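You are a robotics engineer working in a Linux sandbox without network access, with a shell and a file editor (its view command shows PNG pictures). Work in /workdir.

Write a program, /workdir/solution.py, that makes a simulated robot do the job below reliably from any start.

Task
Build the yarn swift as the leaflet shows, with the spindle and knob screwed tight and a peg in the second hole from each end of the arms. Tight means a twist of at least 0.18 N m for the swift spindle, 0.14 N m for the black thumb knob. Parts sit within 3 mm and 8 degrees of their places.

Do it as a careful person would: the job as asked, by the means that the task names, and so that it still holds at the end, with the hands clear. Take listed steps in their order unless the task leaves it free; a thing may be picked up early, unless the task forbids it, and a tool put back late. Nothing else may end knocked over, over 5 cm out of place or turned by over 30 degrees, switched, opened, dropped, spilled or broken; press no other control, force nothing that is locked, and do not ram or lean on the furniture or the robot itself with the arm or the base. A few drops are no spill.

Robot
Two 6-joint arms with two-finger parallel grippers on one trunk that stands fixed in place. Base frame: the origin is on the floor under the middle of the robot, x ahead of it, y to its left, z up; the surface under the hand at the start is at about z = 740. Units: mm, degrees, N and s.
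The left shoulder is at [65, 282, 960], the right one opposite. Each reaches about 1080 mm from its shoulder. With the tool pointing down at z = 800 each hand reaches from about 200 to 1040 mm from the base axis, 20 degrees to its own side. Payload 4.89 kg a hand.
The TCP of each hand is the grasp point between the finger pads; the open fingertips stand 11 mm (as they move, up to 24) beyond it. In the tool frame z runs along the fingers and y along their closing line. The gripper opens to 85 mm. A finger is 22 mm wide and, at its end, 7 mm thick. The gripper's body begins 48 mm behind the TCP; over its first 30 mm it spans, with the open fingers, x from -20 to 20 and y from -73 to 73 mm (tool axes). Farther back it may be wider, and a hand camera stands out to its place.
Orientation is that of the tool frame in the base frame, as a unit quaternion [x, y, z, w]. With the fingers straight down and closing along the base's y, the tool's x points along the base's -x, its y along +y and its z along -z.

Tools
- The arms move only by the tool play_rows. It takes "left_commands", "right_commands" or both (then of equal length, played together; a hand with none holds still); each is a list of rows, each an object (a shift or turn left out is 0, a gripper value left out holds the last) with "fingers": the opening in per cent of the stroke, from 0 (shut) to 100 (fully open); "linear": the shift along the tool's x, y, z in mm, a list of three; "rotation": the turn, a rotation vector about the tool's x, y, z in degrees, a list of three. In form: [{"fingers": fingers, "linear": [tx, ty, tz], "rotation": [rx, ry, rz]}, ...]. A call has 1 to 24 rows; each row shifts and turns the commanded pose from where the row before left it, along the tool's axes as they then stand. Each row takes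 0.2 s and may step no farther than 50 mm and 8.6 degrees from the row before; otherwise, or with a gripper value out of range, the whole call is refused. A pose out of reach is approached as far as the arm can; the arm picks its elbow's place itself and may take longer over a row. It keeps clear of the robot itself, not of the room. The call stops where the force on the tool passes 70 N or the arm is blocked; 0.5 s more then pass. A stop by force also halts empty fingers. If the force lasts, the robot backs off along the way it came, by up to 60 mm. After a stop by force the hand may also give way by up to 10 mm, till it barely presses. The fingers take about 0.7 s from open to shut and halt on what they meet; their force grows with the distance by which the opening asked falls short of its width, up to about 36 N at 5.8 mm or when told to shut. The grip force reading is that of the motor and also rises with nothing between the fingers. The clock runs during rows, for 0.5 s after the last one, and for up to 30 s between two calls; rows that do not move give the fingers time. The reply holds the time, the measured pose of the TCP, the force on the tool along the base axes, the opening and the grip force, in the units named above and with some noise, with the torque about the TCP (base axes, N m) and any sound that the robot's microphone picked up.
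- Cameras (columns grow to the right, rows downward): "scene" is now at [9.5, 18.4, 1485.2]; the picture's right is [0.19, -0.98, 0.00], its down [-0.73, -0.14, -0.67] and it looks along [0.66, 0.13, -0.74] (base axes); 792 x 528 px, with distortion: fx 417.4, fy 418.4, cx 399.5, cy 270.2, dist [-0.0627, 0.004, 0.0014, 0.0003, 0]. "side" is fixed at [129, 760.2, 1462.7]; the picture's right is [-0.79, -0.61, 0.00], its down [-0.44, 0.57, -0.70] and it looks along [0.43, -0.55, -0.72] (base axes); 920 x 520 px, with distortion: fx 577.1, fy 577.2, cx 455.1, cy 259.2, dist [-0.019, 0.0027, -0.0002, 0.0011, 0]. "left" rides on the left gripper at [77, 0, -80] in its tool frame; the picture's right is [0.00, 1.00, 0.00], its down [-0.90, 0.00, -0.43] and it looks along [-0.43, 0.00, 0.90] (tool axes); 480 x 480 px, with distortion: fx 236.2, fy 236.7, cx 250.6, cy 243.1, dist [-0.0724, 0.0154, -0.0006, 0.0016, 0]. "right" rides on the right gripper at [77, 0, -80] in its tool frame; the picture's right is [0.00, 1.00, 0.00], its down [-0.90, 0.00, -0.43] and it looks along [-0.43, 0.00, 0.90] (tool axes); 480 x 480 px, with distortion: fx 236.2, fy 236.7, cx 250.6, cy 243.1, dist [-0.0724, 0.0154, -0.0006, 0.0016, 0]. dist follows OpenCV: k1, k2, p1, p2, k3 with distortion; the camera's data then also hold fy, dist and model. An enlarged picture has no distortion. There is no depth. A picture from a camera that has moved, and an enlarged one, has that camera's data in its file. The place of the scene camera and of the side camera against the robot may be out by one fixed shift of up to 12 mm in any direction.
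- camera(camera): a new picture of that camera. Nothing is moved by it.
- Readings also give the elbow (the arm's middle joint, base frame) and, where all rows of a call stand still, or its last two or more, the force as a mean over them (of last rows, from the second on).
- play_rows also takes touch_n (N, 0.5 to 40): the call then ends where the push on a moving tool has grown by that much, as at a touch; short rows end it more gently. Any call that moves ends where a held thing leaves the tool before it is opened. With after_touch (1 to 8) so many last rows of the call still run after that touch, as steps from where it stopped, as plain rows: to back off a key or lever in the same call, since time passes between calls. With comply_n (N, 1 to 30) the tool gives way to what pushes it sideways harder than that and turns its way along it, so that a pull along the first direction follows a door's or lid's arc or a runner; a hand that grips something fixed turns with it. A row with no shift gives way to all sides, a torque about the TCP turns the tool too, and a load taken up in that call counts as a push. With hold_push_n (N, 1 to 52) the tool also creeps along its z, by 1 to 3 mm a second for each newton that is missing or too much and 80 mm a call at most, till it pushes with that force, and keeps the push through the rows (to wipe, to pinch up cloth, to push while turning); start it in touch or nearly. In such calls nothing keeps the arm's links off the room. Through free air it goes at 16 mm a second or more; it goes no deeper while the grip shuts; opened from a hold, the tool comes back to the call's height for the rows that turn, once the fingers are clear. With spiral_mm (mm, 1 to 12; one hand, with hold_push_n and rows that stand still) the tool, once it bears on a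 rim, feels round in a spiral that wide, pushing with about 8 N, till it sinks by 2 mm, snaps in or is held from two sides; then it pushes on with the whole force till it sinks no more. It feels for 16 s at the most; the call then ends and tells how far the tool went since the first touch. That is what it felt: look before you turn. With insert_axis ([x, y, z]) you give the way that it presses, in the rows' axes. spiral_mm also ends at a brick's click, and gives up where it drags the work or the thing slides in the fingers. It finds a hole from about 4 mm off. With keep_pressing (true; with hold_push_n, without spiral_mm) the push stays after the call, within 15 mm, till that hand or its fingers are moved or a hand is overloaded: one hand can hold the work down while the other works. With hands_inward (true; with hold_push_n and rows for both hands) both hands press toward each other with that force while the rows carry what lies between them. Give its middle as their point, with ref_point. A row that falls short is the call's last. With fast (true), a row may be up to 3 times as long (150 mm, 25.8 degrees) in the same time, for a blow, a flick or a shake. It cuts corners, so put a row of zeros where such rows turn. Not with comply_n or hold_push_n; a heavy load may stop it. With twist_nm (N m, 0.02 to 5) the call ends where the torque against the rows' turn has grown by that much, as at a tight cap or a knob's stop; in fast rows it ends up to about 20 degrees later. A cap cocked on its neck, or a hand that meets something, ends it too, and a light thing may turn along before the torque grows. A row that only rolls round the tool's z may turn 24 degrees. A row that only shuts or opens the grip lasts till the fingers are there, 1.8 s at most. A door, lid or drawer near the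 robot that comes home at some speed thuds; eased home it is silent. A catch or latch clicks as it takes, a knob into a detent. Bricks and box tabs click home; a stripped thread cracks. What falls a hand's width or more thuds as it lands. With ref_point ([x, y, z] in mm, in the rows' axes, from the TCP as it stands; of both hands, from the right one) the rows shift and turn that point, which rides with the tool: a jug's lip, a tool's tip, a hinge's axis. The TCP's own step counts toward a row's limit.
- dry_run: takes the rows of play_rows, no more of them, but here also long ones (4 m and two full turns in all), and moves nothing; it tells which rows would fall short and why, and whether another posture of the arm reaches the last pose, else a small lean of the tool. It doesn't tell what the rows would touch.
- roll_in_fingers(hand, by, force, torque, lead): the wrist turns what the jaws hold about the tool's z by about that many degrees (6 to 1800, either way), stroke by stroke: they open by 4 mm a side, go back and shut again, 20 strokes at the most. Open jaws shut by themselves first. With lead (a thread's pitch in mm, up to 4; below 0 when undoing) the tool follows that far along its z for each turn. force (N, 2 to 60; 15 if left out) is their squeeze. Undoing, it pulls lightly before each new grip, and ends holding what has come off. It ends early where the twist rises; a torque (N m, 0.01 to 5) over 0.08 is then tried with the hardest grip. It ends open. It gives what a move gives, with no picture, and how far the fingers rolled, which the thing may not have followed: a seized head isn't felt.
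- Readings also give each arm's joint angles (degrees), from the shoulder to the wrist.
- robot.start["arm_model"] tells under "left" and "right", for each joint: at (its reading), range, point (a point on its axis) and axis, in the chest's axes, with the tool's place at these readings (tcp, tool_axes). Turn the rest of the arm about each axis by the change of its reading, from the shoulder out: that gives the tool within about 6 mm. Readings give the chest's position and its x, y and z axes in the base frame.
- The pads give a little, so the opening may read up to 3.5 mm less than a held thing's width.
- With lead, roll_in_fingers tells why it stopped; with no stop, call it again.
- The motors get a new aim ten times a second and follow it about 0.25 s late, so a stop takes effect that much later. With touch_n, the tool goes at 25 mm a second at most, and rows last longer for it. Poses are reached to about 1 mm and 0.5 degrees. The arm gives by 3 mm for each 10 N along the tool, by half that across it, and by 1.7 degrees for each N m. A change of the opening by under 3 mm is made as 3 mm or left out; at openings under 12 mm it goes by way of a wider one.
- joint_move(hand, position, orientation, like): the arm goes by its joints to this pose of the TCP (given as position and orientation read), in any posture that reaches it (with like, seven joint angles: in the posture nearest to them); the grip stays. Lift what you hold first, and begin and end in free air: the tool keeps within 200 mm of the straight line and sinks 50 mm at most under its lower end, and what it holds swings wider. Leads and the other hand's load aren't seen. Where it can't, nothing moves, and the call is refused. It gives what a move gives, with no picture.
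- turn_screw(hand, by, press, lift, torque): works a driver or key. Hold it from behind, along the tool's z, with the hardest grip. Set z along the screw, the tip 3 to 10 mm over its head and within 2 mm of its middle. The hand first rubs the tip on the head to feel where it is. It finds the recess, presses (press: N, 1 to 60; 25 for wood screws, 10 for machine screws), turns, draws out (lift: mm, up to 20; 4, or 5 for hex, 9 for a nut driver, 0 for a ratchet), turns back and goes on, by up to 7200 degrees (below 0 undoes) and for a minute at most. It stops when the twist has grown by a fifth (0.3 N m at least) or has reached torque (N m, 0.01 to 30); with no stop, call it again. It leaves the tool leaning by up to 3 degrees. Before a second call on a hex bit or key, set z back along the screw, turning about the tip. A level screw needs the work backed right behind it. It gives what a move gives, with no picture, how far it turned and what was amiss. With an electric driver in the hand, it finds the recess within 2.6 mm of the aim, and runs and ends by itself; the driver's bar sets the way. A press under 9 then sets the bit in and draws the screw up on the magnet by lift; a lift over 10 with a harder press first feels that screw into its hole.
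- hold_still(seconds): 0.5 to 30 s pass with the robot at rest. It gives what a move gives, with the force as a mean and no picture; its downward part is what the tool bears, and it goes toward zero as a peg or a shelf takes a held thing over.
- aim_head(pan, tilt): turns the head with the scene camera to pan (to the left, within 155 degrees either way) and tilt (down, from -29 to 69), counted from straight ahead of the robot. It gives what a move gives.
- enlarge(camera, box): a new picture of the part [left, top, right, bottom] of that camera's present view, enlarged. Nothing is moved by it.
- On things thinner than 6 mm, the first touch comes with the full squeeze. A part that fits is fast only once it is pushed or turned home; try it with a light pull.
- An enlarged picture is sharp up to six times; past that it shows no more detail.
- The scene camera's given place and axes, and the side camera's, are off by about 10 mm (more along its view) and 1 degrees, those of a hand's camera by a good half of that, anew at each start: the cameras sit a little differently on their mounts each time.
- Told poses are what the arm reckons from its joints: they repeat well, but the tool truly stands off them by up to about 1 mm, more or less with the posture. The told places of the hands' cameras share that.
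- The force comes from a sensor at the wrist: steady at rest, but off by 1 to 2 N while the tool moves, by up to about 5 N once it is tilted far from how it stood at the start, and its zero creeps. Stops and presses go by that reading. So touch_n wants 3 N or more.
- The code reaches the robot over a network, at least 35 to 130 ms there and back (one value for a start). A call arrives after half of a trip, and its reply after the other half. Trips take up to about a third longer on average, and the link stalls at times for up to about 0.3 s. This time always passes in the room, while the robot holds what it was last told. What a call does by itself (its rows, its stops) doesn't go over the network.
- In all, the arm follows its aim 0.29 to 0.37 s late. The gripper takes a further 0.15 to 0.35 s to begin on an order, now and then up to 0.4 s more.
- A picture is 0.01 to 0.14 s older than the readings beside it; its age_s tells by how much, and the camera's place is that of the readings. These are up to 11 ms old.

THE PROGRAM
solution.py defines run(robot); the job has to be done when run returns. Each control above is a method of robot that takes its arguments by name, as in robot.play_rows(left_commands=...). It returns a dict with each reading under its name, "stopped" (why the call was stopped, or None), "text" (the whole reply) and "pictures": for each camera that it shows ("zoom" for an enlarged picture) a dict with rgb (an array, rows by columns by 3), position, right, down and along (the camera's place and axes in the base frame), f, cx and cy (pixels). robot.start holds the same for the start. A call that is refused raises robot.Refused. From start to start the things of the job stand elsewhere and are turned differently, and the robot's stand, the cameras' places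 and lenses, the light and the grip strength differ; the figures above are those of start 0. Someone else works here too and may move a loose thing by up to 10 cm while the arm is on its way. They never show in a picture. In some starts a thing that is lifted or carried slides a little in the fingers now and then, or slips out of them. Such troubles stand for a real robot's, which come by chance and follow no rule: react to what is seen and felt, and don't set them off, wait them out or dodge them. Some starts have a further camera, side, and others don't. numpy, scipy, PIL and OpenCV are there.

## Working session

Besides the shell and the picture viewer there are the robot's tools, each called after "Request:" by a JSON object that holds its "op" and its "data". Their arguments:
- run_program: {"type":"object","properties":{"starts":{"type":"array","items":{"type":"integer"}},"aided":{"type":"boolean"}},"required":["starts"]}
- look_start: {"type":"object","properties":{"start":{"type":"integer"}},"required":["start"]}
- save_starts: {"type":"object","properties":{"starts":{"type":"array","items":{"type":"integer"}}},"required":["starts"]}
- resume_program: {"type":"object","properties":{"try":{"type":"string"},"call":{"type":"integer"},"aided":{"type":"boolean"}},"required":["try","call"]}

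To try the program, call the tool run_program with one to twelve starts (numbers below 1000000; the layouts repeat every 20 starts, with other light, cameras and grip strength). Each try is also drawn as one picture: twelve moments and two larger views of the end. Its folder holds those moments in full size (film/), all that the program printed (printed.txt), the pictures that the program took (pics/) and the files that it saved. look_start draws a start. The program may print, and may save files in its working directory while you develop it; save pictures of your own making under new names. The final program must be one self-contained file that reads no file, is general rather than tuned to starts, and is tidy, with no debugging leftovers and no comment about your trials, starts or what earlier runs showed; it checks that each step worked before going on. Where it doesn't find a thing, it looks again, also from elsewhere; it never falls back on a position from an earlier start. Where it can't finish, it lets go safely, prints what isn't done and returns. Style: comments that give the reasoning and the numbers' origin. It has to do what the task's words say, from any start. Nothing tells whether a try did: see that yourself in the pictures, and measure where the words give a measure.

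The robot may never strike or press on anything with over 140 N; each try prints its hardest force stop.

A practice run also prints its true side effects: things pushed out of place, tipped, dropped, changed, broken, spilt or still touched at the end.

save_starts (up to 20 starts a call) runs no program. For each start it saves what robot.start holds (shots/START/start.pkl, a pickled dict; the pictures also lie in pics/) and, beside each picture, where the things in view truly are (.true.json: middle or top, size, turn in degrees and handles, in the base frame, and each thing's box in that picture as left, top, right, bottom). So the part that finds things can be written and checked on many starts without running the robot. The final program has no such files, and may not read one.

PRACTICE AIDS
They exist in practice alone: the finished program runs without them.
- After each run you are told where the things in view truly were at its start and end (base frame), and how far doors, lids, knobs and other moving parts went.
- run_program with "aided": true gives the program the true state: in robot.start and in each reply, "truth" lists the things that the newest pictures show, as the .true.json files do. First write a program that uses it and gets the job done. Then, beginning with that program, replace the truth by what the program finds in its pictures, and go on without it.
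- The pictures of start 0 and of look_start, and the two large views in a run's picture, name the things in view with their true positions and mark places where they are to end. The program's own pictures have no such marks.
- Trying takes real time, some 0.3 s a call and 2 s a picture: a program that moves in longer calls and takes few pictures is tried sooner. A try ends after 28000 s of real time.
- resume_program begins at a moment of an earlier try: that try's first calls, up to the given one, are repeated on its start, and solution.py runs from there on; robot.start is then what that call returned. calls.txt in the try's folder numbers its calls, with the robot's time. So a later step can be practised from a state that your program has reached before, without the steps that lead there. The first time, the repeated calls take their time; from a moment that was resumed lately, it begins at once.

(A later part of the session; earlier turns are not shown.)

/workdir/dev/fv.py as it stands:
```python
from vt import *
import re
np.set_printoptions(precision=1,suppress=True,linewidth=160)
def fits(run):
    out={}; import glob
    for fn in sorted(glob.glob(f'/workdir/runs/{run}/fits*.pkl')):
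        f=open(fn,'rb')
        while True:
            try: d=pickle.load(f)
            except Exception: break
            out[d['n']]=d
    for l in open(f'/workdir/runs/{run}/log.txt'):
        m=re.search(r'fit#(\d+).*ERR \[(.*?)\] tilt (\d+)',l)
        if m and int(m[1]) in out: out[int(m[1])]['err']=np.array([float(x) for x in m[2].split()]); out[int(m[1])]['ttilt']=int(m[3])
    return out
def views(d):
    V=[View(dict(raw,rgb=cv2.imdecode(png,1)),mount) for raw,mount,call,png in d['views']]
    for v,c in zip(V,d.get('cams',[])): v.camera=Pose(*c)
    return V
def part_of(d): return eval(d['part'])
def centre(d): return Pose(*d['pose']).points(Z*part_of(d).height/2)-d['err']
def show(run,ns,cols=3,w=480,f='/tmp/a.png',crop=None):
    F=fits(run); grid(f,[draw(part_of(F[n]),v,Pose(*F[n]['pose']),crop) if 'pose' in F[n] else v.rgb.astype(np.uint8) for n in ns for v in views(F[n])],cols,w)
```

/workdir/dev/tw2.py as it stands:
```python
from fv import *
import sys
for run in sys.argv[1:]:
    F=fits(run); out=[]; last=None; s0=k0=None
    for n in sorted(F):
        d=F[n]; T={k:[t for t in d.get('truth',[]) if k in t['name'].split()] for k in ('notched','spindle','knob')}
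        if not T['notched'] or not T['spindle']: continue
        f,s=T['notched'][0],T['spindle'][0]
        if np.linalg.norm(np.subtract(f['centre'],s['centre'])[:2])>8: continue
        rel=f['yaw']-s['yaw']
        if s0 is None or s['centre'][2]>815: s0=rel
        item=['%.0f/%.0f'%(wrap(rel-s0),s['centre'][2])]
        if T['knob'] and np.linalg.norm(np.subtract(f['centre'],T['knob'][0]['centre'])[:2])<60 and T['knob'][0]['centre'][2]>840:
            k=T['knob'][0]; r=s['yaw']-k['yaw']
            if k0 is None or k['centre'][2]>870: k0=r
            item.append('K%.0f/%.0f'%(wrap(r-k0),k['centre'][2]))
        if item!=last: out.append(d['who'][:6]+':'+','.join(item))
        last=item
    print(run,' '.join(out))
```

Request:
{"op": "run_program", "data": {"starts": [18,17,50,51,59,40,48,49,52,56], "aided": true}}

```text
start 18: the program ran to its end; ended at 1402 s after 882 calls; force stops 0; side effects: none; picture: runs/044_start18/film.png
truly, at the start (base frame, mm): notched swift foot middle [653.0, 13.0, 752.0], turned -163.0 degrees; swift cross foot middle [674.0, 309.0, 756.0], turned 4.0 degrees; wooden spacer middle [601.0, -159.0, 757.0], turned 170.0 degrees; nylon bearing ring middle [483.0, -230.0, 750.0], turned 34.0 degrees; brass washer middle [565.0, -251.0, 750.0], turned 173.0 degrees; pale swift arm middle [618.0, 512.0, 755.0], turned 9.0 degrees; dark swift arm middle [631.0, 433.0, 755.0], turned 9.0 degrees; yarn peg middle [760.0, -125.0, 800.0], turned -90.0 degrees; yarn peg middle [760.0, -200.0, 800.0], turned -90.0 degrees; yarn peg middle [760.0, -275.0, 800.0], turned -90.0 degrees; yarn peg middle [680.0, -275.0, 800.0], turned -90.0 degrees; swift spindle middle [680.0, -125.0, 801.0], turned -90.0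 degrees; black thumb knob middle [605.0, -332.0, 753.0], turned -104.0 degrees; parts board middle [645.0, -200.0, 754.0], turned -90.0 degrees; parts board middle [631.0, 433.0, 743.0], turned -81.0 degrees; leaflet middle [973.0, 214.0, 873.0], turned -83.0 degrees
truly, at the end (base frame, mm): notched swift foot middle [603.0, 105.0, 752.0], turned 45.0 degrees; swift cross foot middle [603.0, 105.0, 752.0], turned 135.0 degrees; wooden spacer middle [603.0, 105.0, 791.0], turned 169.0 degrees; nylon bearing ring middle [602.0, 105.0, 806.0], turned 32.0 degrees; brass washer middle [603.0, 106.0, 833.0], turned 171.0 degrees; pale swift arm middle [603.0, 105.0, 820.0], turned 44.0 degrees; dark swift arm middle [602.0, 105.0, 820.0], turned -46.0 degrees; yarn peg middle [695.0, 194.0, 866.0], turned -46.0 degrees; yarn peg middle [513.0, 197.0, 866.0], turned -90.0 degrees; yarn peg middle [692.0, 13.0, 866.0], turned -90.0 degrees; yarn peg middle [511.0, 16.0, 866.0], turned -90.0 degrees; swift spindle middle [603.0, 105.0, 796.0], turned 69.0 degrees; black thumb knob middle [603.0, 105.0, 849.0], turned 15.0 degrees; parts board middle [631.0, 433.0, 743.0], turned -81.0 degrees; parts board middle [645.0, -200.0, 754.0], turned -90.0 degrees
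404 the left hand cannot get round the foot; trying again
552 the spindle is not tight yet
610 the spindle is not tight yet
667 the spindle is tight at 0.18 N m
880 the dark arm stopped 30 mm short; trying again
1156 the thumb knob is tight at 0.25 N m
1391 done: set the four pegs

start 17: the program ran to its end; ended at 1131 s after 753 calls; force stops 0; side effects: none; picture: runs/044_start17/film.png
truly, at the start (base frame, mm): notched swift foot middle [668.0, 5.0, 752.0], turned -11.0 degrees; swift cross foot middle [688.0, 284.0, 758.0], turned 3.0 degrees; wooden spacer middle [580.0, -236.0, 757.0], turned 90.0 degrees; nylon bearing ring middle [531.0, -143.0, 749.0], turned -13.0 degrees; brass washer middle [547.0, -300.0, 750.0], turned -59.0 degrees; pale swift arm middle [681.0, 444.0, 755.0], turned 3.0 degrees; dark swift arm middle [684.0, 364.0, 755.0], turned 3.0 degrees; yarn peg middle [810.0, -175.0, 800.0], turned -90.0 degrees; yarn peg middle [810.0, -250.0, 800.0], turned -90.0 degrees; yarn peg middle [810.0, -325.0, 800.0], turned -90.0 degrees; yarn peg middle [730.0, -325.0, 800.0], turned -90.0 degrees; swift spindle middle [730.0, -175.0, 801.0], turned -90.0 degrees; black thumb knob middle [668.0, -383.0, 753.0], turned 121.0 degrees; parts board middle [695.0, -250.0, 754.0], turned -90.0 degrees; parts board middle [684.0, 364.0, 743.0], turned -87.0 degrees
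truly, at the end (base frame, mm): notched swift foot middle [656.0, 60.0, 752.0], turned -46.0 degrees; swift cross foot middle [656.0, 60.0, 752.0], turned 45.0 degrees; wooden spacer middle [656.0, 61.0, 791.0], turned 87.0 degrees; nylon bearing ring middle [655.0, 61.0, 806.0], turned -16.0 degrees; brass washer middle [656.0, 60.0, 833.0], turned -61.0 degrees; pale swift arm middle [656.0, 60.0, 820.0], turned -48.0 degrees; dark swift arm middle [656.0, 60.0, 820.0], turned 43.0 degrees; yarn peg middle [750.0, 147.0, 866.0], turned -50.0 degrees; yarn peg middle [570.0, 155.0, 866.0], turned -90.0 degrees; yarn peg middle [743.0, -34.0, 866.0], turned -90.0 degrees; yarn peg middle [561.0, -26.0, 866.0], turned -90.0 degrees; swift spindle middle [656.0, 60.0, 796.0], turned 135.0 degrees; black thumb knob middle [656.0, 60.0, 849.0], turned -124.0 degrees; parts board middle [684.0, 364.0, 743.0], turned -87.0 degrees; parts board middle [695.0, -250.0, 754.0], turned -90.0 degrees
188 the cross foot stopped 11 mm short; trying again
451 the spindle is tight at 0.44 N m
897 the thumb knob is tight at 0.33 N m
1120 done: set the four pegs

start 50: the program ran to its end; ended at 1940 s after 1295 calls; force stops 0; side effects: swift peg1 on the floor; picture: runs/044_start50/film.png
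truly, at the start (base frame, mm): notched swift foot middle [779.0, -111.0, 752.0], turned 23.0 degrees; swift cross foot middle [773.0, 190.0, 756.0], turned 5.0 degrees; wooden spacer middle [704.0, -251.0, 757.0], turned -138.0 degrees; nylon bearing ring middle [707.0, -320.0, 750.0], turned 77.0 degrees; brass washer middle [650.0, -477.0, 748.0], turned 163.0 degrees; pale swift arm middle [720.0, 391.0, 755.0], turned 6.0 degrees; dark swift arm middle [729.0, 312.0, 755.0], turned 6.0 degrees; yarn peg middle [860.0, -275.0, 800.0], turned -90.0 degrees; yarn peg middle [860.0, -350.0, 800.0], turned -90.0 degrees; yarn peg middle [860.0, -425.0, 800.0], turned -90.0 degrees; yarn peg middle [780.0, -425.0, 800.0], turned -90.0 degrees; swift spindle middle [780.0, -275.0, 801.0], turned -90.0 degrees; black thumb knob middle [579.0, -447.0, 754.0], turned 137.0 degrees; parts board middle [745.0, -350.0, 754.0], turned -90.0 degrees; parts board middle [729.0, 312.0, 743.0], turned -84.0 degrees
truly, at the end (base frame, mm): notched swift foot middle [699.0, 3.0, 752.0], turned 44.0 degrees; swift cross foot middle [699.0, 3.0, 752.0], turned -45.0 degrees; wooden spacer middle [699.0, 2.0, 791.0], turned -150.0 degrees; nylon bearing ring middle [699.0, 3.0, 806.0], turned 58.0 degrees; brass washer middle [699.0, 3.0, 833.0], turned 58.0 degrees; pale swift arm middle [699.0, 3.0, 820.0], turned 22.0 degrees; dark swift arm middle [699.0, 3.0, 820.0], turned -68.0 degrees; yarn peg middle [728.0, 105.0, 760.0], turned -20.0 degrees; yarn peg middle [300.0, 325.0, 9.0], turned -114.0 degrees; yarn peg middle [569.0, -49.0, 873.0], turned -68.0 degrees; yarn peg middle [650.0, 122.0, 866.0], turned -75.0 degrees; swift spindle middle [699.0, 3.0, 796.0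], turned -111.0 degrees; black thumb knob middle [699.0, 3.0, 849.0], turned 163.0 degrees; parts board middle [745.0, -350.0, 754.0], turned -90.0 degrees; parts board middle [729.0, 312.0, 743.0], turned -84.0 degrees
414 the spindle is tight at 0.36 N m
492 the nylon ring slipped out of the fingers; starting this step again
501 the nylon ring is not in its place
703 the brass washer stopped 18 mm short; trying again
922 the thumb knob is tight at 0.36 N m
1133 the peg catches in its hole; trying again
1205 a peg has come out of its hole
1218 a peg has come out of its hole
1238 a peg has come out of its hole
1711 the peg lies so that it cannot be taken; starting this step again
1739 the peg lies so that it cannot be taken; starting this step again
1767 the peg lies so that it cannot be taken; starting this step again
1795 the peg lies so that it cannot be taken; starting this step again
1825 the peg lies so that it cannot be taken; starting this step again
1862 the peg lies so that it cannot be taken; starting this step again
1892 the peg lies so that it cannot be taken; starting this step again
1922 the peg lies so that it cannot be taken; starting this step again
1927 stopped, because the peg could not be fitted
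1927 not done: set the four pegs

start 51: the program ran to its end; ended at 1598 s after 1171 calls; force stops 0; side effects: none; picture: runs/044_start51/film.png
truly, at the start (base frame, mm): notched swift foot middle [726.0, 231.0, 752.0], turned -4.0 degrees; swift cross foot middle [759.0, 365.0, 757.0], turned 157.0 degrees; wooden spacer middle [596.0, -125.0, 757.0], turned -164.0 degrees; nylon bearing ring middle [592.0, -63.0, 750.0], turned -12.0 degrees; brass washer middle [593.0, -282.0, 744.0], turned 98.0 degrees; pale swift arm middle [760.0, 623.0, 753.0], turned 6.0 degrees; dark swift arm middle [745.0, 490.0, 755.0], turned 0.0 degrees; yarn peg middle [849.0, -63.0, 800.0], turned -97.0 degrees; yarn peg middle [839.0, -138.0, 800.0], turned -97.0 degrees; yarn peg middle [830.0, -212.0, 800.0], turned -97.0 degrees; yarn peg middle [751.0, -202.0, 800.0], turned -97.0 degrees; swift spindle middle [769.0, -53.0, 801.0], turned -97.0 degrees; black thumb knob middle [608.0, -211.0, 756.0], turned -3.0 degrees; parts board middle [745.0, 490.0, 743.0], turned -90.0 degrees; parts board middle [725.0, -123.0, 754.0], turned -97.0 degrees; leaflet middle [1052.0, 289.0, 873.0], turned -87.0 degrees
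truly, at the end (base frame, mm): notched swift foot middle [667.0, 139.0, 752.0], turned -47.0 degrees; swift cross foot middle [667.0, 139.0, 752.0], turned -136.0 degrees; wooden spacer middle [666.0, 140.0, 791.0], turned -169.0 degrees; nylon bearing ring middle [666.0, 139.0, 806.0], turned -17.0 degrees; brass washer middle [666.0, 139.0, 833.0], turned 98.0 degrees; pale swift arm middle [667.0, 140.0, 820.0], turned -47.0 degrees; dark swift arm middle [667.0, 140.0, 820.0], turned 42.0 degrees; yarn peg middle [762.0, 226.0, 866.0], turned -56.0 degrees; yarn peg middle [579.0, 234.0, 866.0], turned -100.0 degrees; yarn peg middle [572.0, 53.0, 866.0], turned -102.0 degrees; yarn peg middle [754.0, 45.0, 866.0], turned -101.0 degrees; swift spindle middle [667.0, 139.0, 796.0], turned -112.0 degrees; black thumb knob middle [667.0, 139.0, 849.0], turned 109.0 degrees; parts board middle [745.0, 490.0, 743.0], turned -90.0 degrees
180 the cross foot stopped 11 mm short; trying again
194 the cross foot stopped 21 mm short; trying again
207 the cross foot stopped 22 mm short; trying again
217 the cross foot stopped 22 mm short; trying again
230 the cross foot stopped 13 mm short; trying again
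245 the cross foot stopped 12 mm short; trying again
261 the cross foot stopped 22 mm short; trying again
273 the cross foot stopped 22 mm short; trying again
275 the cross foot does not go in; starting this step again
299 the cross foot is not in its place
566 the spindle is tight at 0.40 N m
611 the spacer is not in its place
643 the spacer is not in its place
676 the spacer is not in its place
756 the nylon ring is not in its place
816 the pale arm slipped out of the fingers; starting this step again
977 the brass washer is not in its place
997 the brass washer stopped 18 mm short; trying again
1021 the brass washer is not in its place
1051 the brass washer is not in its place
1084 the brass washer is not in its place
1098 the brass washer slipped out of the fingers; starting this step again
1103 the brass washer is not in its place
1126 the brass washer stopped 18 mm short; trying again
1331 the thumb knob is tight at 0.35 N m
1397 the peg catches in its hole; trying again
1588 done: set the four pegs

start 59: the program ran to its end; ended at 1225 s after 792 calls; force stops 0; side effects: none; picture: runs/044_start59/film.png
truly, at the start (base frame, mm): notched swift foot middle [624.0, -12.0, 752.0], turned -178.0 degrees; swift cross foot middle [627.0, 363.0, 758.0], turned 0.0 degrees; wooden spacer middle [585.0, -242.0, 757.0], turned 38.0 degrees; nylon bearing ring middle [552.0, -169.0, 750.0], turned -79.0 degrees; brass washer middle [737.0, -332.0, 744.0], turned 6.0 degrees; pale swift arm middle [655.0, 561.0, 755.0], turned -4.0 degrees; dark swift arm middle [626.0, 443.0, 755.0], turned 0.0 degrees; yarn peg middle [760.0, -125.0, 800.0], turned -90.0 degrees; yarn peg middle [760.0, -200.0, 800.0], turned -90.0 degrees; yarn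 peg middle [760.0, -275.0, 800.0], turned -90.0 degrees; yarn peg middle [680.0, -275.0, 800.0], turned -90.0 degrees; swift spindle middle [680.0, -125.0, 801.0], turned -90.0 degrees; black thumb knob middle [479.0, -267.0, 754.0], turned 46.0 degrees; parts board middle [645.0, -200.0, 754.0], turned -90.0 degrees; parts board middle [626.0, 443.0, 743.0], turned -90.0 degrees; leaflet middle [940.0, 281.0, 873.0], turned -87.0 degrees
truly, at the end (base frame, mm): notched swift foot middle [606.0, 101.0, 752.0], turned -135.0 degrees; swift cross foot middle [606.0, 100.0, 752.0], turned -45.0 degrees; wooden spacer middle [606.0, 100.0, 791.0], turned 31.0 degrees; nylon bearing ring middle [606.0, 100.0, 806.0], turned -80.0 degrees; brass washer middle [605.0, 100.0, 833.0], turned 97.0 degrees; pale swift arm middle [606.0, 100.0, 820.0], turned 44.0 degrees; dark swift arm middle [606.0, 100.0, 820.0], turned -45.0 degrees; yarn peg middle [698.0, 190.0, 866.0], turned -46.0 degrees; yarn peg middle [515.0, 190.0, 866.0], turned -90.0 degrees; yarn peg middle [697.0, 10.0, 866.0], turned -90.0 degrees; yarn peg middle [513.0, 11.0, 866.0], turned -89.0 degrees; swift spindle middle [606.0, 101.0, 796.0], turned -108.0 degrees; black thumb knob middle [606.0, 101.0, 849.0], turned 156.0 degrees; parts board middle [626.0, 443.0, 743.0], turned -90.0 degrees; parts board middle [645.0, -200.0, 754.0], turned -90.0 degrees
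455 the spindle is tight at 0.36 N m
746 the thumb knob stopped 3 mm short; trying again
755 the thumb knob stopped 4 mm short; trying again
764 the thumb knob stopped 5 mm short; trying again
775 the thumb knob stopped 4 mm short; trying again
954 the thumb knob is tight at 0.33 N m
1215 done: set the four pegs

start 40: the program ran to its end; ended at 1223 s after 863 calls; force stops 0; side effects: none; picture: runs/044_start40/film.png
truly, at the start (base frame, mm): notched swift foot middle [701.0, 131.0, 752.0], turned 49.0 degrees; swift cross foot middle [693.0, 348.0, 758.0], turned -2.0 degrees; wooden spacer middle [540.0, -159.0, 757.0], turned -29.0 degrees; nylon bearing ring middle [613.0, -129.0, 750.0], turned -13.0 degrees; brass washer middle [552.0, -313.0, 748.0], turned -84.0 degrees; pale swift arm middle [663.0, 550.0, 755.0], turned -25.0 degrees; dark swift arm middle [693.0, 401.0, 755.0], turned 179.0 degrees; yarn peg middle [803.0, -98.0, 800.0], turned -86.0 degrees; yarn peg middle [807.0, -173.0, 800.0], turned -86.0 degrees; yarn peg middle [812.0, -248.0, 800.0], turned -86.0 degrees; yarn peg middle [732.0, -253.0, 800.0], turned -86.0 degrees; swift spindle middle [723.0, -103.0, 801.0], turned -86.0 degrees; black thumb knob middle [541.0, -257.0, 756.0], turned 25.0 degrees; parts board middle [692.0, -180.0, 754.0], turned -86.0 degrees; parts board middle [695.0, 428.0, 743.0], turned -92.0 degrees
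truly, at the end (base frame, mm): notched swift foot middle [649.0, 126.0, 752.0], turned 44.0 degrees; swift cross foot middle [649.0, 126.0, 752.0], turned -45.0 degrees; wooden spacer middle [650.0, 126.0, 791.0], turned -37.0 degrees; nylon bearing ring middle [649.0, 126.0, 806.0], turned -16.0 degrees; brass washer middle [649.0, 126.0, 833.0], turned -24.0 degrees; pale swift arm middle [649.0, 126.0, 820.0], turned 43.0 degrees; dark swift arm middle [649.0, 126.0, 820.0], turned 134.0 degrees; yarn peg middle [743.0, 213.0, 866.0], turned -41.0 degrees; yarn peg middle [560.0, 217.0, 866.0], turned -83.0 degrees; yarn peg middle [739.0, 34.0, 866.0], turned -85.0 degrees; yarn peg middle [555.0, 38.0, 866.0], turned -85.0 degrees; swift spindle middle [649.0, 126.0, 796.0], turned -99.0 degrees; black thumb knob middle [649.0, 126.0, 849.0], turned 136.0 degrees; parts board middle [695.0, 428.0, 743.0], turned -92.0 degrees
411 the spindle is not tight yet
460 the spindle is not tight yet
515 the spindle is tight at 0.27 N m
950 the thumb knob is not tight yet
980 the thumb knob is tight at 0.22 N m
1213 done: set the four pegs

start 48: the program ran to its end; ended at 1273 s after 863 calls; force stops 0; side effects: none; picture: runs/044_start48/film.png
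truly, at the start (base frame, mm): notched swift foot middle [649.0, 153.0, 752.0], turned -145.0 degrees; swift cross foot middle [645.0, 310.0, 758.0], turned 0.0 degrees; wooden spacer middle [576.0, -382.0, 754.0], turned 105.0 degrees; nylon bearing ring middle [489.0, -224.0, 750.0], turned 44.0 degrees; brass washer middle [561.0, -257.0, 750.0], turned -13.0 degrees; pale swift arm middle [621.0, 524.0, 754.0], turned -14.0 degrees; dark swift arm middle [645.0, 390.0, 755.0], turned 0.0 degrees; yarn peg middle [752.0, -168.0, 800.0], turned -89.0 degrees; yarn peg middle [753.0, -243.0, 800.0], turned -89.0 degrees; yarn peg middle [754.0, -318.0, 800.0], turned -89.0 degrees; yarn peg middle [674.0, -320.0, 800.0], turned -89.0 degrees; swift spindle middle [672.0, -170.0, 801.0], turned -89.0 degrees; black thumb knob middle [518.0, -318.0, 756.0], turned -25.0 degrees; parts board middle [638.0, -245.0, 754.0], turned -89.0 degrees; parts board middle [645.0, 390.0, 743.0], turned -90.0 degrees; leaflet middle [958.0, 215.0, 873.0], turned -89.0 degrees
truly, at the end (base frame, mm): notched swift foot middle [603.0, 57.0, 752.0], turned 134.0 degrees; swift cross foot middle [603.0, 57.0, 752.0], turned -136.0 degrees; wooden spacer middle [603.0, 57.0, 791.0], turned 97.0 degrees; nylon bearing ring middle [603.0, 56.0, 806.0], turned 38.0 degrees; brass washer middle [603.0, 56.0, 833.0], turned -15.0 degrees; pale swift arm middle [603.0, 56.0, 820.0], turned 42.0 degrees; dark swift arm middle [603.0, 56.0, 820.0], turned -47.0 degrees; yarn peg middle [698.0, 142.0, 866.0], turned -88.0 degrees; yarn peg middle [515.0, 150.0, 866.0], turned -88.0 degrees; yarn peg middle [508.0, -30.0, 866.0], turned -88.0 degrees; yarn peg middle [691.0, -37.0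, 866.0], turned -89.0 degrees; swift spindle middle [603.0, 57.0, 796.0], turned 169.0 degrees; black thumb knob middle [603.0, 57.0, 849.0], turned 88.0 degrees; parts board middle [645.0, 390.0, 743.0], turned -90.0 degrees; parts board middle [638.0, -245.0, 754.0], turned -89.0 degrees
437 the left hand cannot get round the foot; trying again
562 the spindle is tight at 0.39 N m
1016 the thumb knob is tight at 0.25 N m
1169 the peg catches in its hole; trying again
1263 done: set the four pegs

start 49: the program ran to its end; ended at 1168 s after 788 calls; force stops 0; side effects: none; picture: runs/044_start49/film.png
truly, at the start (base frame, mm): notched swift foot middle [647.0, 196.0, 752.0], turned -107.0 degrees; swift cross foot middle [642.0, 417.0, 758.0], turned -4.0 degrees; wooden spacer middle [537.0, -114.0, 757.0], turned -158.0 degrees; nylon bearing ring middle [678.0, -29.0, 748.0], turned 80.0 degrees; brass washer middle [479.0, -21.0, 744.0], turned -116.0 degrees; pale swift arm middle [655.0, 577.0, 755.0], turned -4.0 degrees; dark swift arm middle [649.0, 497.0, 755.0], turned -4.0 degrees; yarn peg middle [763.0, -86.0, 800.0], turned -91.0 degrees; yarn peg middle [762.0, -161.0, 800.0], turned -91.0 degrees; yarn peg middle [761.0, -236.0, 800.0], turned -91.0 degrees; yarn peg middle [681.0, -235.0, 800.0], turned -91.0 degrees; swift spindle middle [683.0, -85.0, 801.0], turned -91.0 degrees; black thumb knob middle [482.0, -245.0, 755.0], turned 145.0 degrees; parts board middle [647.0, -159.0, 754.0], turned -91.0 degrees; parts board middle [649.0, 497.0, 743.0], turned -94.0 degrees; leaflet middle [965.0, 318.0, 873.0], turned -93.0 degrees
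truly, at the end (base frame, mm): notched swift foot middle [602.0, 170.0, 752.0], turned -135.0 degrees; swift cross foot middle [602.0, 170.0, 752.0], turned -45.0 degrees; wooden spacer middle [603.0, 170.0, 791.0], turned -169.0 degrees; nylon bearing ring middle [602.0, 170.0, 806.0], turned 6.0 degrees; brass washer middle [602.0, 171.0, 833.0], turned -67.0 degrees; pale swift arm middle [602.0, 170.0, 820.0], turned 44.0 degrees; dark swift arm middle [602.0, 171.0, 820.0], turned -45.0 degrees; yarn peg middle [694.0, 260.0, 866.0], turned -43.0 degrees; yarn peg middle [512.0, 261.0, 866.0], turned -91.0 degrees; yarn peg middle [510.0, 81.0, 866.0], turned -91.0 degrees; yarn peg middle [693.0, 80.0, 866.0], turned -91.0 degrees; swift spindle middle [602.0, 170.0, 796.0], turned -110.0 degrees; black thumb knob middle [602.0, 170.0, 849.0], turned -102.0 degrees; parts board middle [649.0, 497.0, 743.0], turned -94.0 degrees
426 the spindle is tight at 0.37 N m
894 the thumb knob is tight at 0.32 N m
1065 the peg catches in its hole; trying again
1158 done: set the four pegs

start 52: the program ran to its end; ended at 1189 s after 836 calls; force stops 0; side effects: none; picture: runs/044_start52/film.png
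truly, at the start (base frame, mm): notched swift foot middle [698.0, 4.0, 752.0], turned -156.0 degrees; swift cross foot middle [678.0, 193.0, 758.0], turned 165.0 degrees; wooden spacer middle [572.0, -407.0, 757.0], turned 160.0 degrees; nylon bearing ring middle [633.0, -297.0, 750.0], turned -95.0 degrees; brass washer middle [547.0, -460.0, 750.0], turned 81.0 degrees; pale swift arm middle [688.0, 368.0, 755.0], turned -5.0 degrees; dark swift arm middle [682.0, 288.0, 755.0], turned -5.0 degrees; yarn peg middle [810.0, -275.0, 800.0], turned -90.0 degrees; yarn peg middle [810.0, -350.0, 800.0], turned -90.0 degrees; yarn peg middle [810.0, -425.0, 800.0], turned -90.0 degrees; yarn peg middle [730.0, -425.0, 800.0], turned -90.0 degrees; swift spindle middle [730.0, -275.0, 801.0], turned -90.0 degrees; black thumb knob middle [719.0, -479.0, 753.0], turned 35.0 degrees; parts board middle [682.0, 288.0, 743.0], turned -95.0 degrees; parts board middle [695.0, -350.0, 754.0], turned -90.0 degrees
truly, at the end (base frame, mm): notched swift foot middle [654.0, -35.0, 752.0], turned -135.0 degrees; swift cross foot middle [654.0, -35.0, 752.0], turned 135.0 degrees; wooden spacer middle [654.0, -36.0, 791.0], turned 150.0 degrees; nylon bearing ring middle [654.0, -35.0, 806.0], turned -96.0 degrees; brass washer middle [654.0, -35.0, 833.0], turned 80.0 degrees; pale swift arm middle [654.0, -35.0, 820.0], turned 44.0 degrees; dark swift arm middle [654.0, -35.0, 820.0], turned -45.0 degrees; yarn peg middle [746.0, 53.0, 866.0], turned -90.0 degrees; yarn peg middle [563.0, 55.0, 866.0], turned -90.0 degrees; yarn peg middle [562.0, -124.0, 866.0], turned -90.0 degrees; yarn peg middle [745.0, -126.0, 866.0], turned -90.0 degrees; swift spindle middle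 [654.0, -35.0, 796.0], turned -103.0 degrees; black thumb knob middle [654.0, -35.0, 849.0], turned -155.0 degrees; parts board middle [695.0, -350.0, 754.0], turned -90.0 degrees; parts board middle [682.0, 288.0, 743.0], turned -95.0 degrees
438 the spindle is tight at 0.37 N m
626 the dark arm stopped 31 mm short; trying again
645 the dark arm stopped 32 mm short; trying again
660 the dark arm stopped 32 mm short; trying again
940 the thumb knob is tight at 0.30 N m
1180 done: set the four pegs

start 56: the program ran to its end; ended at 1322 s after 857 calls; force stops 0; side effects: none; picture: runs/044_start56/film.png
truly, at the start (base frame, mm): notched swift foot middle [596.0, 218.0, 752.0], turned 178.0 degrees; swift cross foot middle [605.0, 308.0, 758.0], turned 3.0 degrees; wooden spacer middle [446.0, -277.0, 757.0], turned 33.0 degrees; nylon bearing ring middle [630.0, -118.0, 748.0], turned -159.0 degrees; brass washer middle [694.0, -383.0, 744.0], turned 109.0 degrees; pale swift arm middle [597.0, 468.0, 755.0], turned 3.0 degrees; dark swift arm middle [601.0, 388.0, 755.0], turned 3.0 degrees; yarn peg middle [710.0, -175.0, 800.0], turned -90.0 degrees; yarn peg middle [710.0, -250.0, 800.0], turned -90.0 degrees; yarn peg middle [710.0, -325.0, 800.0], turned -90.0 degrees; yarn peg middle [630.0, -325.0, 800.0], turned -90.0 degrees; swift spindle middle [630.0, -175.0, 801.0], turned -90.0 degrees; black thumb knob middle [467.0, -375.0, 754.0], turned 79.0 degrees; parts board middle [601.0, 388.0, 743.0], turned -87.0 degrees; parts board middle [595.0, -250.0, 754.0], turned -90.0 degrees; leaflet middle [918.0, 201.0, 873.0], turned -90.0 degrees
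truly, at the end (base frame, mm): notched swift foot middle [576.0, 53.0, 752.0], turned 134.0 degrees; swift cross foot middle [576.0, 53.0, 752.0], turned 44.0 degrees; wooden spacer middle [577.0, 53.0, 791.0], turned 27.0 degrees; nylon bearing ring middle [575.0, 54.0, 806.0], turned -104.0 degrees; brass washer middle [576.0, 53.0, 833.0], turned -179.0 degrees; pale swift arm middle [575.0, 53.0, 820.0], turned -46.0 degrees; dark swift arm middle [575.0, 53.0, 820.0], turned 43.0 degrees; yarn peg middle [670.0, 141.0, 866.0], turned -90.0 degrees; yarn peg middle [482.0, -34.0, 866.0], turned -79.0 degrees; yarn peg middle [664.0, -40.0, 866.0], turned -90.0 degrees; yarn peg middle [488.0, 146.0, 866.0], turned -90.0 degrees; swift spindle middle [576.0, 53.0, 796.0], turned -107.0 degrees; black thumb knob middle [576.0, 53.0, 849.0], turned -105.0 degrees; parts board middle [601.0, 388.0, 743.0], turned -87.0 degrees; parts board middle [595.0, -250.0, 754.0], turned -90.0 degrees
244 the spindle stopped 16 mm short; trying again
440 the spindle is tight at 0.39 N m
476 the spacer stopped 69 mm short; trying again
737 the fingers missed the brass washer; starting this step again
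1014 the thumb knob is tight at 0.30 N m
1084 the peg catches in its hole; trying again
1312 done: set the four pegs
```

```bash
cd /workdir/dev && python3 tw2.py 044_start{18,17,50,51,59,40,48,49,52,56} | cut -c1-420; cd ..; for s in 18 48; do grep -B12 "cannot get round the foot" runs/044_start$s/log.txt | cut -c1-200 | tail -8; done
```

```text
044_start18 <genex:0/889 aim:0/843 is_sea:120/802 check:-7/796 check:-2/796 check:16/796 check:17/796 is_sea:19/796 measur:19/796,K0/886 is_sea:19/796,K-120/856 check:19/796,K-20/849 follow:21/796,K0/849
044_start17 <genex:0/888 aim:0/843 is_sea:115/802 check:111/796 is_sea:132/796 measur:132/796,K0/883 check:132/796,K0/884 is_sea:132/796,K-121/856 check:132/796,K-21/849 follow:134/796,K0/849
044_start50 <genex:0/888 aim:0/843 is_sea:121/802 check:-5/796 is_sea:4/796 measur:4/796,K0/885 is_sea:4/796,K-121/856 check:4/796,K63/849 follow:14/796,K85/849
044_start51 <genex:0/888 aim:0/843 is_sea:120/802 check:-6/796 is_sea:7/796 measur:7/796,K0/884 is_sea:7/796,K-121/856 check:7/796,K-19/849 follow:14/796,K-1/849 neighb:13/796,K0/849
044_start59 <genex:0/888 aim:0/843 is_sea:121/802 check:-9/796 is_sea:10/796 measur:10/796,K0/886 measur:10/796,K0/885 measur:10/796,K0/886 measur:10/796,K0/884 is_sea:9/796,K-119/856 check:9/796,K-22/849 follow:18/796,K0/849
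044_start40 <genex:0/890 aim:0/844 is_sea:108/802 check:-7/796 check:2/796 check:3/796 is_sea:4/796 measur:4/796,K0/884 is_sea:4/796,K-119/856 check:4/796,K-21/849 follow:10/796,K-1/849 follow:12/796,K1/849
044_start48 <genex:0/888 aim:0/843 watch:0/844 watch:0/843 watch:0/844 watch:0/843 is_sea:120/802 check:-3/796 check:0/796 is_sea:4/796 measur:4/796,K0/885 is_sea:4/796,K-120/856 check:1/796,K-18/849 follow:11/796,K0/849
044_start49 <genex:0/889 aim:0/843 is_sea:123/802 check:-3/796 is_sea:10/796 measur:10/796,K0/887 is_sea:10/796,K-120/856 check:3/796,K-12/849 follow:20/796,K0/849
044_start52 <genex:0/889 aim:0/843 is_sea:114/802 check:-6/796 is_sea:8/796 measur:8/796,K0/884 is_sea:8/796,K-120/856 check:8/796,K-20/849 follow:19/796,K0/849
044_start56 <genex:0/888 aim:0/843 aim:0/842 is_sea:118/802 check:-7/796 is_sea:9/796 measur:9/796,K0/884 is_sea:9/796,K-120/856 check:10/796,K-23/849 follow:16/796,K-1/849
 334.6 c197        r {'twist_nm': 0.12}  p [601.2 101.7 817.2] yaw -119.9 F [-0.3  0.1 -0.9] Tz 0.02 w 7.6
 345.9 c202        r {'twist_nm': 0.12}  p [602.8 101.1 817.5] yaw -119.7 F [ 2.8 -0.1  1.1] Tz 0.02 w 7.6
 357.0 c207        r {'twist_nm': 0.12}  p [601.9 101.4 816.8] yaw -119.9 F [ 0.9  0.8 -0.8] Tz 0.01 w 8.0
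 373.8 c213        r {'twist_nm': 0.07}  p [601.9 101.3 815.8] yaw -120.2 F [-0.6 -0.3  1.9] Tz 0.03 w 8.0
 383.2 c218        r {'twist_nm': 0.07} STOP p [602.2 101.2 816. ] yaw 127.5 F [-0.1  0.8 -0.6] Tz -0.03 w 8.0
 390.8 c224   fit#31 check spindle q 0.63 [601.5 100.8 742. ] tilt 0.0 yaw 0.0 d [-0.4 -0.5  0. ] | ERR [ 0.5 -0.2  0. ] tilt 0
 404.2 c229        l {'touch_n': 5} STOP p [687.2 187.7 781.6] yaw -134.5 F [ 0.1 -0.6  0.3] Tz -0.01 w 56.5
 404.2 c229 >>> the left hand cannot get round the foot; trying again
 370.0 c235        r {'twist_nm': 0.12}  p [602.5  54.  818.6] yaw -120.3 F [0.2 0.2 1. ] Tz 0.03 w 8.2
 380.9 c240        r {'twist_nm': 0.12}  p [602.5  53.8 816.5] yaw -120.1 F [0.1 0.2 0.8] Tz 0.00 w 7.5
 392.3 c245        r {'twist_nm': 0.12}  p [602.2  54.3 816.2] yaw -120.1 F [-2.   0.2  1.3] Tz 0.02 w 7.5
 408.7 c251        r {'twist_nm': 0.07}  p [603.   54.4 815.4] yaw -120.4 F [1.2 0.4 1. ] Tz -0.01 w 8.2
 417.6 c256        r {'twist_nm': 0.07} STOP p [601.7  54.1 815.8] yaw 132.4 F [0.9 0.2 0.9] Tz -0.04 w 7.5
 424.5 c262   fit#41 check spindle q 0.70 [602.2  53.7 742. ] tilt 0.0 yaw 0.0 d [-0.3 -0.3  0. ] | ERR [-0.8  0.7  0. ] tilt 0
 436.8 c267        l {'touch_n': 5} STOP p [688.9 140.7 781.1] yaw -135.0 F [ 0.2  1.5 -1. ] Tz 0.00 w 56.4
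 436.8 c267 >>> the left hand cannot get round the foot; trying again
```

```bash
cd /workdir; grep -v "spot\|survey" runs/044_start51/log.txt | awk '$1<300' | cut -c1-190 | sed 's/  */ /g' | head -70
```

```text
 36.5 c27 mount left [-0.51, 3.93, 3.28, -0.29, 0.35, 0.31] [725.4 231.4 741. ] tilt 0.0 yaw -3.3
 48.9 c34 fit#4 measure_loose notched foot q 0.81 [724.1 230.7 742.2] tilt 0.6 yaw -3.3 d [-0.2 -1.7 -0.7] | ERR [-1.9 -0.4 2.2] tilt 0 dyaw 0.7
 53.3 c37 site [670. 142. 740.]
 66.1 c44 fit#7 measure_loose notched foot q 0.80 [724.5 230.8 741.1] tilt 0.3 yaw -3.3 d [-0.5 -2.8 -1.6] | ERR [-1.6 -0.3 1.1] tilt 0 dyaw 0.7
 66.1 c44 grasp left notched foot [724.4 230.6 740. ] tilt 0.0 yaw -3.3 tool yaw -3 pitch 0 open 52 room 3.0
 70.4 c47 fit#8 pick notched foot q 0.72 [725. 231. 740.] tilt 0.0 yaw -3.4 d [0.6 0.3 0. ] | ERR [-1. -0. 0.] tilt 0 dyaw 0.6
 76.9 c51 shut w 40.0 [760.9 228.2 766. ]
 79.8 c54 fit#9 measure_grip notched foot q 0.80 [669.6 141.5 781.3] tilt 0.4 yaw -3.4 d [-0.5 -0.9 1.5] | ERR [-1.5 -0.6 1.3] tilt 0 dyaw 0.6
 79.8 c54 held [36.5 -0.3 24.5] axis [ 0.1 -0.3]
 86.5 c57 l {'touch_n': 4} STOP p [697.2 117. 766. ] yaw -44.9 F [ 0.9 -0.9 -0.1] Tz 0.03 w 40.0
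 91.9 c63 fit#10 is_seated notched foot q 0.71 [670.6 141.8 741.2] tilt 0.8 yaw -44.9 d [ 0.6 -0.2 -1.8] | ERR [-1.3 -0.1 1.2] tilt 0 dyaw 0.1
 119.8 c81 mount right [0.89, 8.77, 0.33, 0.43, -0.34, 0.09] [671.5 141.8 740. ] tilt 0.0 yaw -45.0
 143.5 c97 mount left [0.59, 3.29, 3.46, -0.53, -0.01, 0.6] [672.2 142.1 740. ] tilt 0.0 yaw -44.9
 143.5 c97 >>> done: lay the notched foot
 153.8 c104 fit#12 measure_loose cross foot q 0.81 [758.6 365.1 745.2] tilt 5.2 yaw -23.2 d [ 1.1 1. -2.6] | ERR [-0.5 -1. 0.1] tilt 4 dyaw -0.2
 153.8 c104 grasp left cross foot [758.6 365.1 745.2] tilt 5.2 yaw -23.2 tool yaw -23 pitch 1 open 52 room 3.0
 157.2 c107 fit#13 pick cross foot q 0.85 [758.6 366.3 745.2] tilt 5.2 yaw -23.2 d [-0. 1.2 0. ] | ERR [-0.5 0.2 0.1] tilt 4 dyaw -0.2
 164.3 c111 shut w 40.0 [791.2 349. 769.9]
 168.7 c114 fit#14 measure_grip cross foot q 0.69 [632.2 179.8 789.2] tilt 0.4 yaw 45.0 d [ 0.1 -1.1 0.8] | ERR [-0.7 -0.2 0.2] tilt 1 dyaw 0.0
 168.7 c114 held [36.8 -0. 25. ] axis [-0.1 -0.5]
 168.7 c115 fit#15 check notched foot q 0.55 [671.5 141.6 740. ] tilt 0.0 yaw -45.2 d [-0.7 -0.5 0. ] | ERR [-0.5 -0.4 0. ] tilt 0 dyaw -0.2
 174.6 c120 land off [-0. 0.1 0.9]
 177.9 c121 lower 758.0 off [ 0.5 -0.3 0.5] [ 0. -0.6 -0.9]
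 180.5 c122 l {'touch_n': 5} STOP p [697.9 167.6 776. ] yaw 44.6 F [ 0.5 -0.8 -1.5] Tz 0.01 w 40.0
 180.5 c122 lower 744.0 off [0.5 0.1 6.8] STOP [ 0.5 -0.8 -1.5]
 180.5 c122 >>> the cross foot stopped 11 mm short; trying again
 183.2 c123 lower 778.0 off [-0.6 -0.2 0.1] [ 0. -0.1 -1.8]
 184.2 c125 fit#16 measure_grip cross foot q 0.69 [632.6 180.4 789. ] tilt 0.4 yaw 45.0 d [-0.4 -0.1 0. ] | ERR [-0.4 -0.6 1. ] tilt 1 dyaw -0.0
 184.2 c125 held [37.2 0.3 25. ] axis [-0.1 -0.5]
 184.2 c126 fit#17 check notched foot q 0.55 [672.2 141.6 740. ] tilt 0.0 yaw -45.2 d [0.7 0. 0. ] | ERR [ 0.2 -0.4 0. ] tilt 0 dyaw -0.2
 191.2 c132 land off [ 0.2 -0.1 -0.1]
 194.1 c133 l {'touch_n': 5} STOP p [698.7 168.2 786.6] yaw 44.6 F [ 0.3 -0.4 -1.8] Tz -0.01 w 40.0
 194.1 c133 lower 758.0 off [0.2 0.4 3.5] STOP [ 0.3 -0.4 -1.8]
 194.1 c133 >>> the cross foot stopped 21 mm short; trying again
 196.0 c134 lower 778.0 off [-0.4 0.1 0.1] [ 0.8 -0.5 -2.3]
 197.0 c136 fit#18 measure_grip cross foot q 0.69 [633.4 180.1 789.6] tilt 0.7 yaw 44.9 d [0.3 0.5 0.2] | ERR [-0.4 -0.9 0.6] tilt 1 dyaw -0.1
 197.0 c136 held [36.6 0.4 24.7] axis [-0.1 -0.8]
 197.0 c137 fit#19 check notched foot q 0.55 [672.3 141.3 740. ] tilt 0.0 yaw -45.1 d [ 0.1 -0.3 0. ] | ERR [ 0.3 -0.7 0. ] tilt 0 dyaw -0.1
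 204.0 c143 land off [ 0.2 -0. 0.1]
 206.9 c144 l {'touch_n': 5} STOP p [698.8 168.5 787.2] yaw 45.8 F [ 0.3 0.2 -1. ] Tz 0.02 w 40.0
 206.9 c144 lower 758.0 off [-0.1 -0. 4.4] STOP [ 0.3 0.2 -1. ]
 206.9 c144 >>> the cross foot stopped 22 mm short; trying again
 208.8 c145 lower 778.0 off [ 0.5 -0.7 -0.2] [ 0.6 -0.6 -2.2]
 209.9 c147 fit#20 measure_grip cross foot q 0.69 [632.4 180.9 788.3] tilt 0.2 yaw 44.4 d [-0.2 -0.2 -0.2] | ERR [-0.6 -0.2 0.3] tilt 2 dyaw -0.6
 209.9 c147 held [36.9 0.4 24.9] axis [-0.2 -1.1]
 209.9 c148 fit#21 check notched foot q 0.57 [672.3 141.4 740. ] tilt 0.0 yaw -45.1 d [0.1 0.1 0. ] | ERR [-0.7 -0.6 0. ] tilt 0 dyaw -0.1
 213.8 c151 land off [0.1 0. 0.6]
 216.9 c152 l {'touch_n': 5} STOP p [698.6 166.1 786.7] yaw 44.2 F [-0.2 -0.9 -2.1] Tz -0.01 w 40.0
 216.9 c152 lower 758.0 off [0.9 0.1 3.7] STOP [-0.2 -0.9 -2.1]
 216.9 c152 >>> the cross foot stopped 22 mm short; trying again
 218.8 c153 lower 778.0 off [0.2 0. 0.1] [ 0.1 -0.8 -1.8]
 219.9 c155 fit#22 measure_grip cross foot q 0.69 [632.9 180.2 788.9] tilt 0.2 yaw 44.9 d [ 0.1 -0.1 0.6] | ERR [-1.1 -0.8 0.9] tilt 2 dyaw -0.1
 219.9 c155 held [36.9 0.2 24.3] axis [-0.1 -1.4]
 219.9 c156 fit#23 check notched foot q 0.53 [671.9 141.1 740. ] tilt 0.0 yaw -45.4 d [-0.5 -0.4 0. ] | ERR [-0.1 0.1 0. ] tilt 0 dyaw -0.4
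 224.8 c160 land off [0. 0.1 0.2]
 227.9 c161 lower 758.0 off [ 0.4 0.1 -0.3] [ 0.3 -0.3 -1.3]
 230.1 c162 l {'touch_n': 5} STOP p [697.2 167.8 777.4] yaw 45.2 F [ 0.3 -1.2 0.1] Tz 0.03 w 40.0
 230.1 c162 lower 744.0 off [ 0.8 -0.6 8.9] STOP [ 0.3 -1.2 0.1]
 230.1 c162 >>> the cross foot stopped 13 mm short; trying again
 232.5 c163 lower 778.0 off [ 0.5 -0.1 -0.4] [ 0.6 -0.5 -2.1]
 234.5 c166 fit#24 measure_grip cross foot q 0.67 [633.5 180.1 788.5] tilt 0.3 yaw 44.4 d [-0.5 0.5 -0.7] | ERR [-0.6 -0.9 0.5] tilt 3 dyaw -0.6
 234.5 c166 held [36.9 0.9 25. ] axis [-0.3 -1.5]
 234.5 c167 fit#25 check notched foot q 0.55 [671.1 141.4 740. ] tilt 0.0 yaw -45.4 d [-0.7 0.3 0. ] | ERR [-0.9 -0.6 0. ] tilt 0 dyaw -0.4
 239.5 c171 land off [ 0.1 0. -0.5]
 242.6 c172 lower 758.0 off [ 0.5 -0.1 0.6] [ 0.1 -0.5 -1.2]
 245.0 c173 l {'touch_n': 5} STOP p [699. 166. 776.9] yaw 44.6 F [ 0.4 -0.3 0.4] Tz 0.02 w 40.0
 245.0 c173 lower 744.0 off [0.3 0.1 7.8] STOP [ 0.4 -0.3 0.4]
 245.0 c173 >>> the cross foot stopped 12 mm short; trying again
 247.4 c174 lower 778.0 off [ 0.8 -0.6 -0. ] [ 0.7 -0.3 -2.3]
 249.4 c177 fit#26 measure_grip cross foot q 0.69 [631.7 179.5 789.9] tilt 0.4 yaw 44.8 d [ 0.2 -0.3 -0.1] | ERR [-1.3 -0.6 0.9] tilt 2 dyaw -0.2
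```

```bash
cd /workdir; grep -v "spot\|survey" runs/044_start51/log.txt | awk '$1>566 && $1<650' | cut -c1-190 | sed 's/  */ /g' | head -42; grep -E "is_seated (spacer|nylon|brass)|check (spacer|nylon|brass)" runs/044_start51/log.txt | awk '$1>650' | sed 's/  */ /g' | cut -c1-150 | head -24
```

```text
 576.4 c378 fit#63 measure_loose spacer q 0.81 [ 595.7 -125.4 745.9] tilt 0.5 yaw 0.0 d [ 0.4 -0.4 1.6] | ERR [-0.3 -0.4 -0.1] tilt 0
 576.4 c378 grasp right spacer [ 595.8 -125.4 746. ] tilt 0.0 yaw 0.0 tool yaw 0 pitch 0 open 50 room 8.0
 580.7 c381 fit#64 pick spacer q 0.83 [ 595.8 -125.6 746. ] tilt 0.0 yaw 0.0 d [-0. -0.2 0. ] | ERR [-0.2 -0.6 0. ] tilt 0
 588.9 c387 shut w 34.0 [ 595.7 -125.3 775. ]
 593.2 c390 fit#65 measure_grip spacer q 0.61 [714. 140. 874.1] tilt 0.3 yaw 0.6 d [ 0.5 0.2 -0.7] | ERR [ 0. 0.1 -0.9] tilt 0
 593.2 c390 held [-0.5 -0. 29.7] axis [-0.6 -0.1]
 593.2 c391 fit#66 check spindle q 0.65 [669.5 139.1 742. ] tilt 0.0 yaw 0.0 d [-0.7 0.4 0. ] | ERR [-0.5 0.1 0. ] tilt 0
 593.2 c392 fit#67 aim rod's tip q 0.35 [670.5 138.7 850. ] tilt 0.0 yaw 0.0 d [ 1. -0.4 0. ] | ERR [ 0.5 -0.3]
 596.3 c394 land off [-0.1 -0.2 0. ]
 599.3 c395 lower 844.0 off [ 0.5 0.1 -0.5] [0.4 0. 0.1]
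 603.0 c396 lower 784.0 off [ 0.4 -0.4 -0.8] [ 0.8 -0.7 0.2]
 604.8 c397 r {'touch_n': 5} STOP p [669.4 138.9 812.9] yaw 0.2 F [ 0.7 -1. 0.5] Tz -0.01 w 34.0
 604.8 c397 lower 780.0 off [ 0.5 -0.4 3.2] STOP [ 0.7 -1. 0.5]
 610.7 c404 fit#68 is_seated spacer q 0.35 [670. 139. 775.6] tilt 0.0 yaw 0.0 d [ 0.5 -0.1 -7.4] | ERR [ 0. -0. -4.4] tilt 0
 610.7 c404 >>> the spacer is not in its place
 610.7 c404 grasp right spacer [670. 139. 775.6] tilt 0.0 yaw 0.0 tool yaw -0 pitch 0 open 50 room 4.3
 615.6 c408 fit#69 pick spacer q 0.49 [670.9 139.1 775.6] tilt 0.0 yaw 0.0 d [0.9 0.1 0. ] | ERR [ 0.9 0.1 -4.4] tilt 0
 622.4 c412 shut w 34.0 [671.2 138.9 805.3]
 626.0 c416 fit#70 measure_grip spacer q 0.65 [713.6 138.8 878.8] tilt 0.2 yaw -0.6 d [-0.7 -0.4 3.5] | ERR [ 0.6 -0.1 -1.2] tilt 0
 626.0 c416 held [ 0.9 -0.3 26.2] axis [0.2 0.3]
 626.0 c417 fit#71 check spindle q 0.65 [669.2 138.6 742. ] tilt 0.0 yaw 0.0 d [-0.3 -0.5 0. ] | ERR [-0.8 -0.4 0. ] tilt 0
 626.0 c418 fit#72 aim rod's tip q 0.36 [670.2 137.8 850. ] tilt 0.0 yaw 0.0 d [ 0.9 -0.8 0. ] | ERR [ 0.2 -1.2]
 629.1 c420 land off [-0.2 -0. -0. ]
 632.2 c421 lower 844.0 off [ 0.2 -0.1 -0.5] [ 0.9 -0.7 0. ]
 635.9 c422 lower 784.0 off [0. 0.1 0.3] [ 0.6 -0.8 0.1]
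 637.5 c423 lower 780.0 off [ 0. 0. -0.] [ 0.9 -0.4 0.2]
 643.4 c430 fit#73 is_seated spacer q 0.36 [669.1 139.1 775.4] tilt 0.0 yaw 0.0 d [-0.1 0.5 -7.6] | ERR [ 0.1 0.1 -4.6] tilt 0
 643.4 c430 >>> the spacer is not in its place
 643.4 c430 grasp right spacer [669.1 139.1 775.4] tilt 0.0 yaw 0.0 tool yaw -0 pitch 0 open 50 room 4.2
 648.1 c434 fit#74 pick spacer q 0.50 [669.8 139.1 775.4] tilt 0.0 yaw 0.0 d [ 0.6 -0.1 0. ] | ERR [ 0.8 0.1 -4.6] tilt 0
 675.9 c456 fit#78 is_seated spacer q 0.35 [670.2 138.4 774.8] tilt 0.0 yaw 0.0 d [ 1.6 -0.7 -8.2] | ERR [ 1.2 -0.6 -5.2] tilt 0
 709.3 c483 fit#83 is_seated spacer q 0.44 [668.4 138.8 779.2] tilt 0.0 yaw 0.0 d [-0. -0.2 -3.8] | ERR [ 0.4 -0.2 -0.8] tilt 0
 733.6 c502 fit#88 check spacer q 0.59 [667.7 139.2 780. ] tilt 0.0 yaw 0.0 d [-0.6 0.4 0. ] | ERR [-0.3 0.2 0. ] tilt 0
 756.1 c521 fit#90 is_seated nylon ring q 0.37 [669.9 139.6 797.9] tilt 0.0 yaw 0.0 d [ 2.2 0.4 -7.1] | ERR [-0.1 0.6 -3.6] tilt 0
 770.3 c534 fit#93 check spacer q 0.59 [668.2 139.2 780. ] tilt 0.0 yaw 0.0 d [ 0.5 -0. 0. ] | ERR [-0.8 0.2 0. ] tilt 0
 788.5 c549 fit#95 is_seated nylon ring q 0.53 [668.1 138.6 799.7] tilt 0.0 yaw 0.0 d [-0.1 -0.6 -5.3] | ERR [ 0.1 -0.4 -1.8] tilt 0
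 855.5 c586 fit#110 check nylon ring q 0.47 [667.9 139.2 802. ] tilt 0.0 yaw 0.0 d [-0.2 0.6 0. ] | ERR [-0.1 0.2 0.5] tilt 0
 977.0 c675 fit#126 is_seated brass washer q 0.54 [667.9 139.8 825. ] tilt 0.0 yaw 0.0 d [ 0.1 2.1 -7. ] | ERR [ 0.9 -0.2 -3.5] tilt 0
1020.8 c714 fit#134 is_seated brass washer q 0.52 [667.8 139.8 825.1] tilt 0.0 yaw 0.0 d [ 1. 1.4 -6.9] | ERR [ 0.8 -0.2 -3.4] tilt 0
1051.3 c739 fit#139 is_seated brass washer q 0.55 [667. 139.9 825.8] tilt 0.0 yaw 0.0 d [-0.6 1.3 -6.2] | ERR [ 0. 0.9 -2.7] tilt 0
1083.9 c768 fit#144 is_seated brass washer q 0.53 [667. 139.7 824.8] tilt 0.0 yaw 0.0 d [ 0.6 1.6 -7.2] | ERR [-0. 0.7 -3.7] tilt 0
1103.4 c786 fit#146 is_seated brass washer q 0.51 [667.8 140. 825.9] tilt 0.0 yaw 0.0 d [ 1.4 1.9 -6.1] | ERR [-0.2 0. -2.6] tilt 0
1143.8 c821 fit#154 is_seated brass washer q 0.57 [667. 139.3 827.7] tilt 0.0 yaw 0.0 d [ 1.1 0.7 -4.3] | ERR [-0. -0.7 -0.8] tilt 0
1167.5 c839 fit#159 check brass washer q 0.59 [666.4 139.5 829. ] tilt 0.0 yaw 0.0 d [-0.5 0.2 0. ] | ERR [-0.6 -0.5 0.5] tilt 0
```

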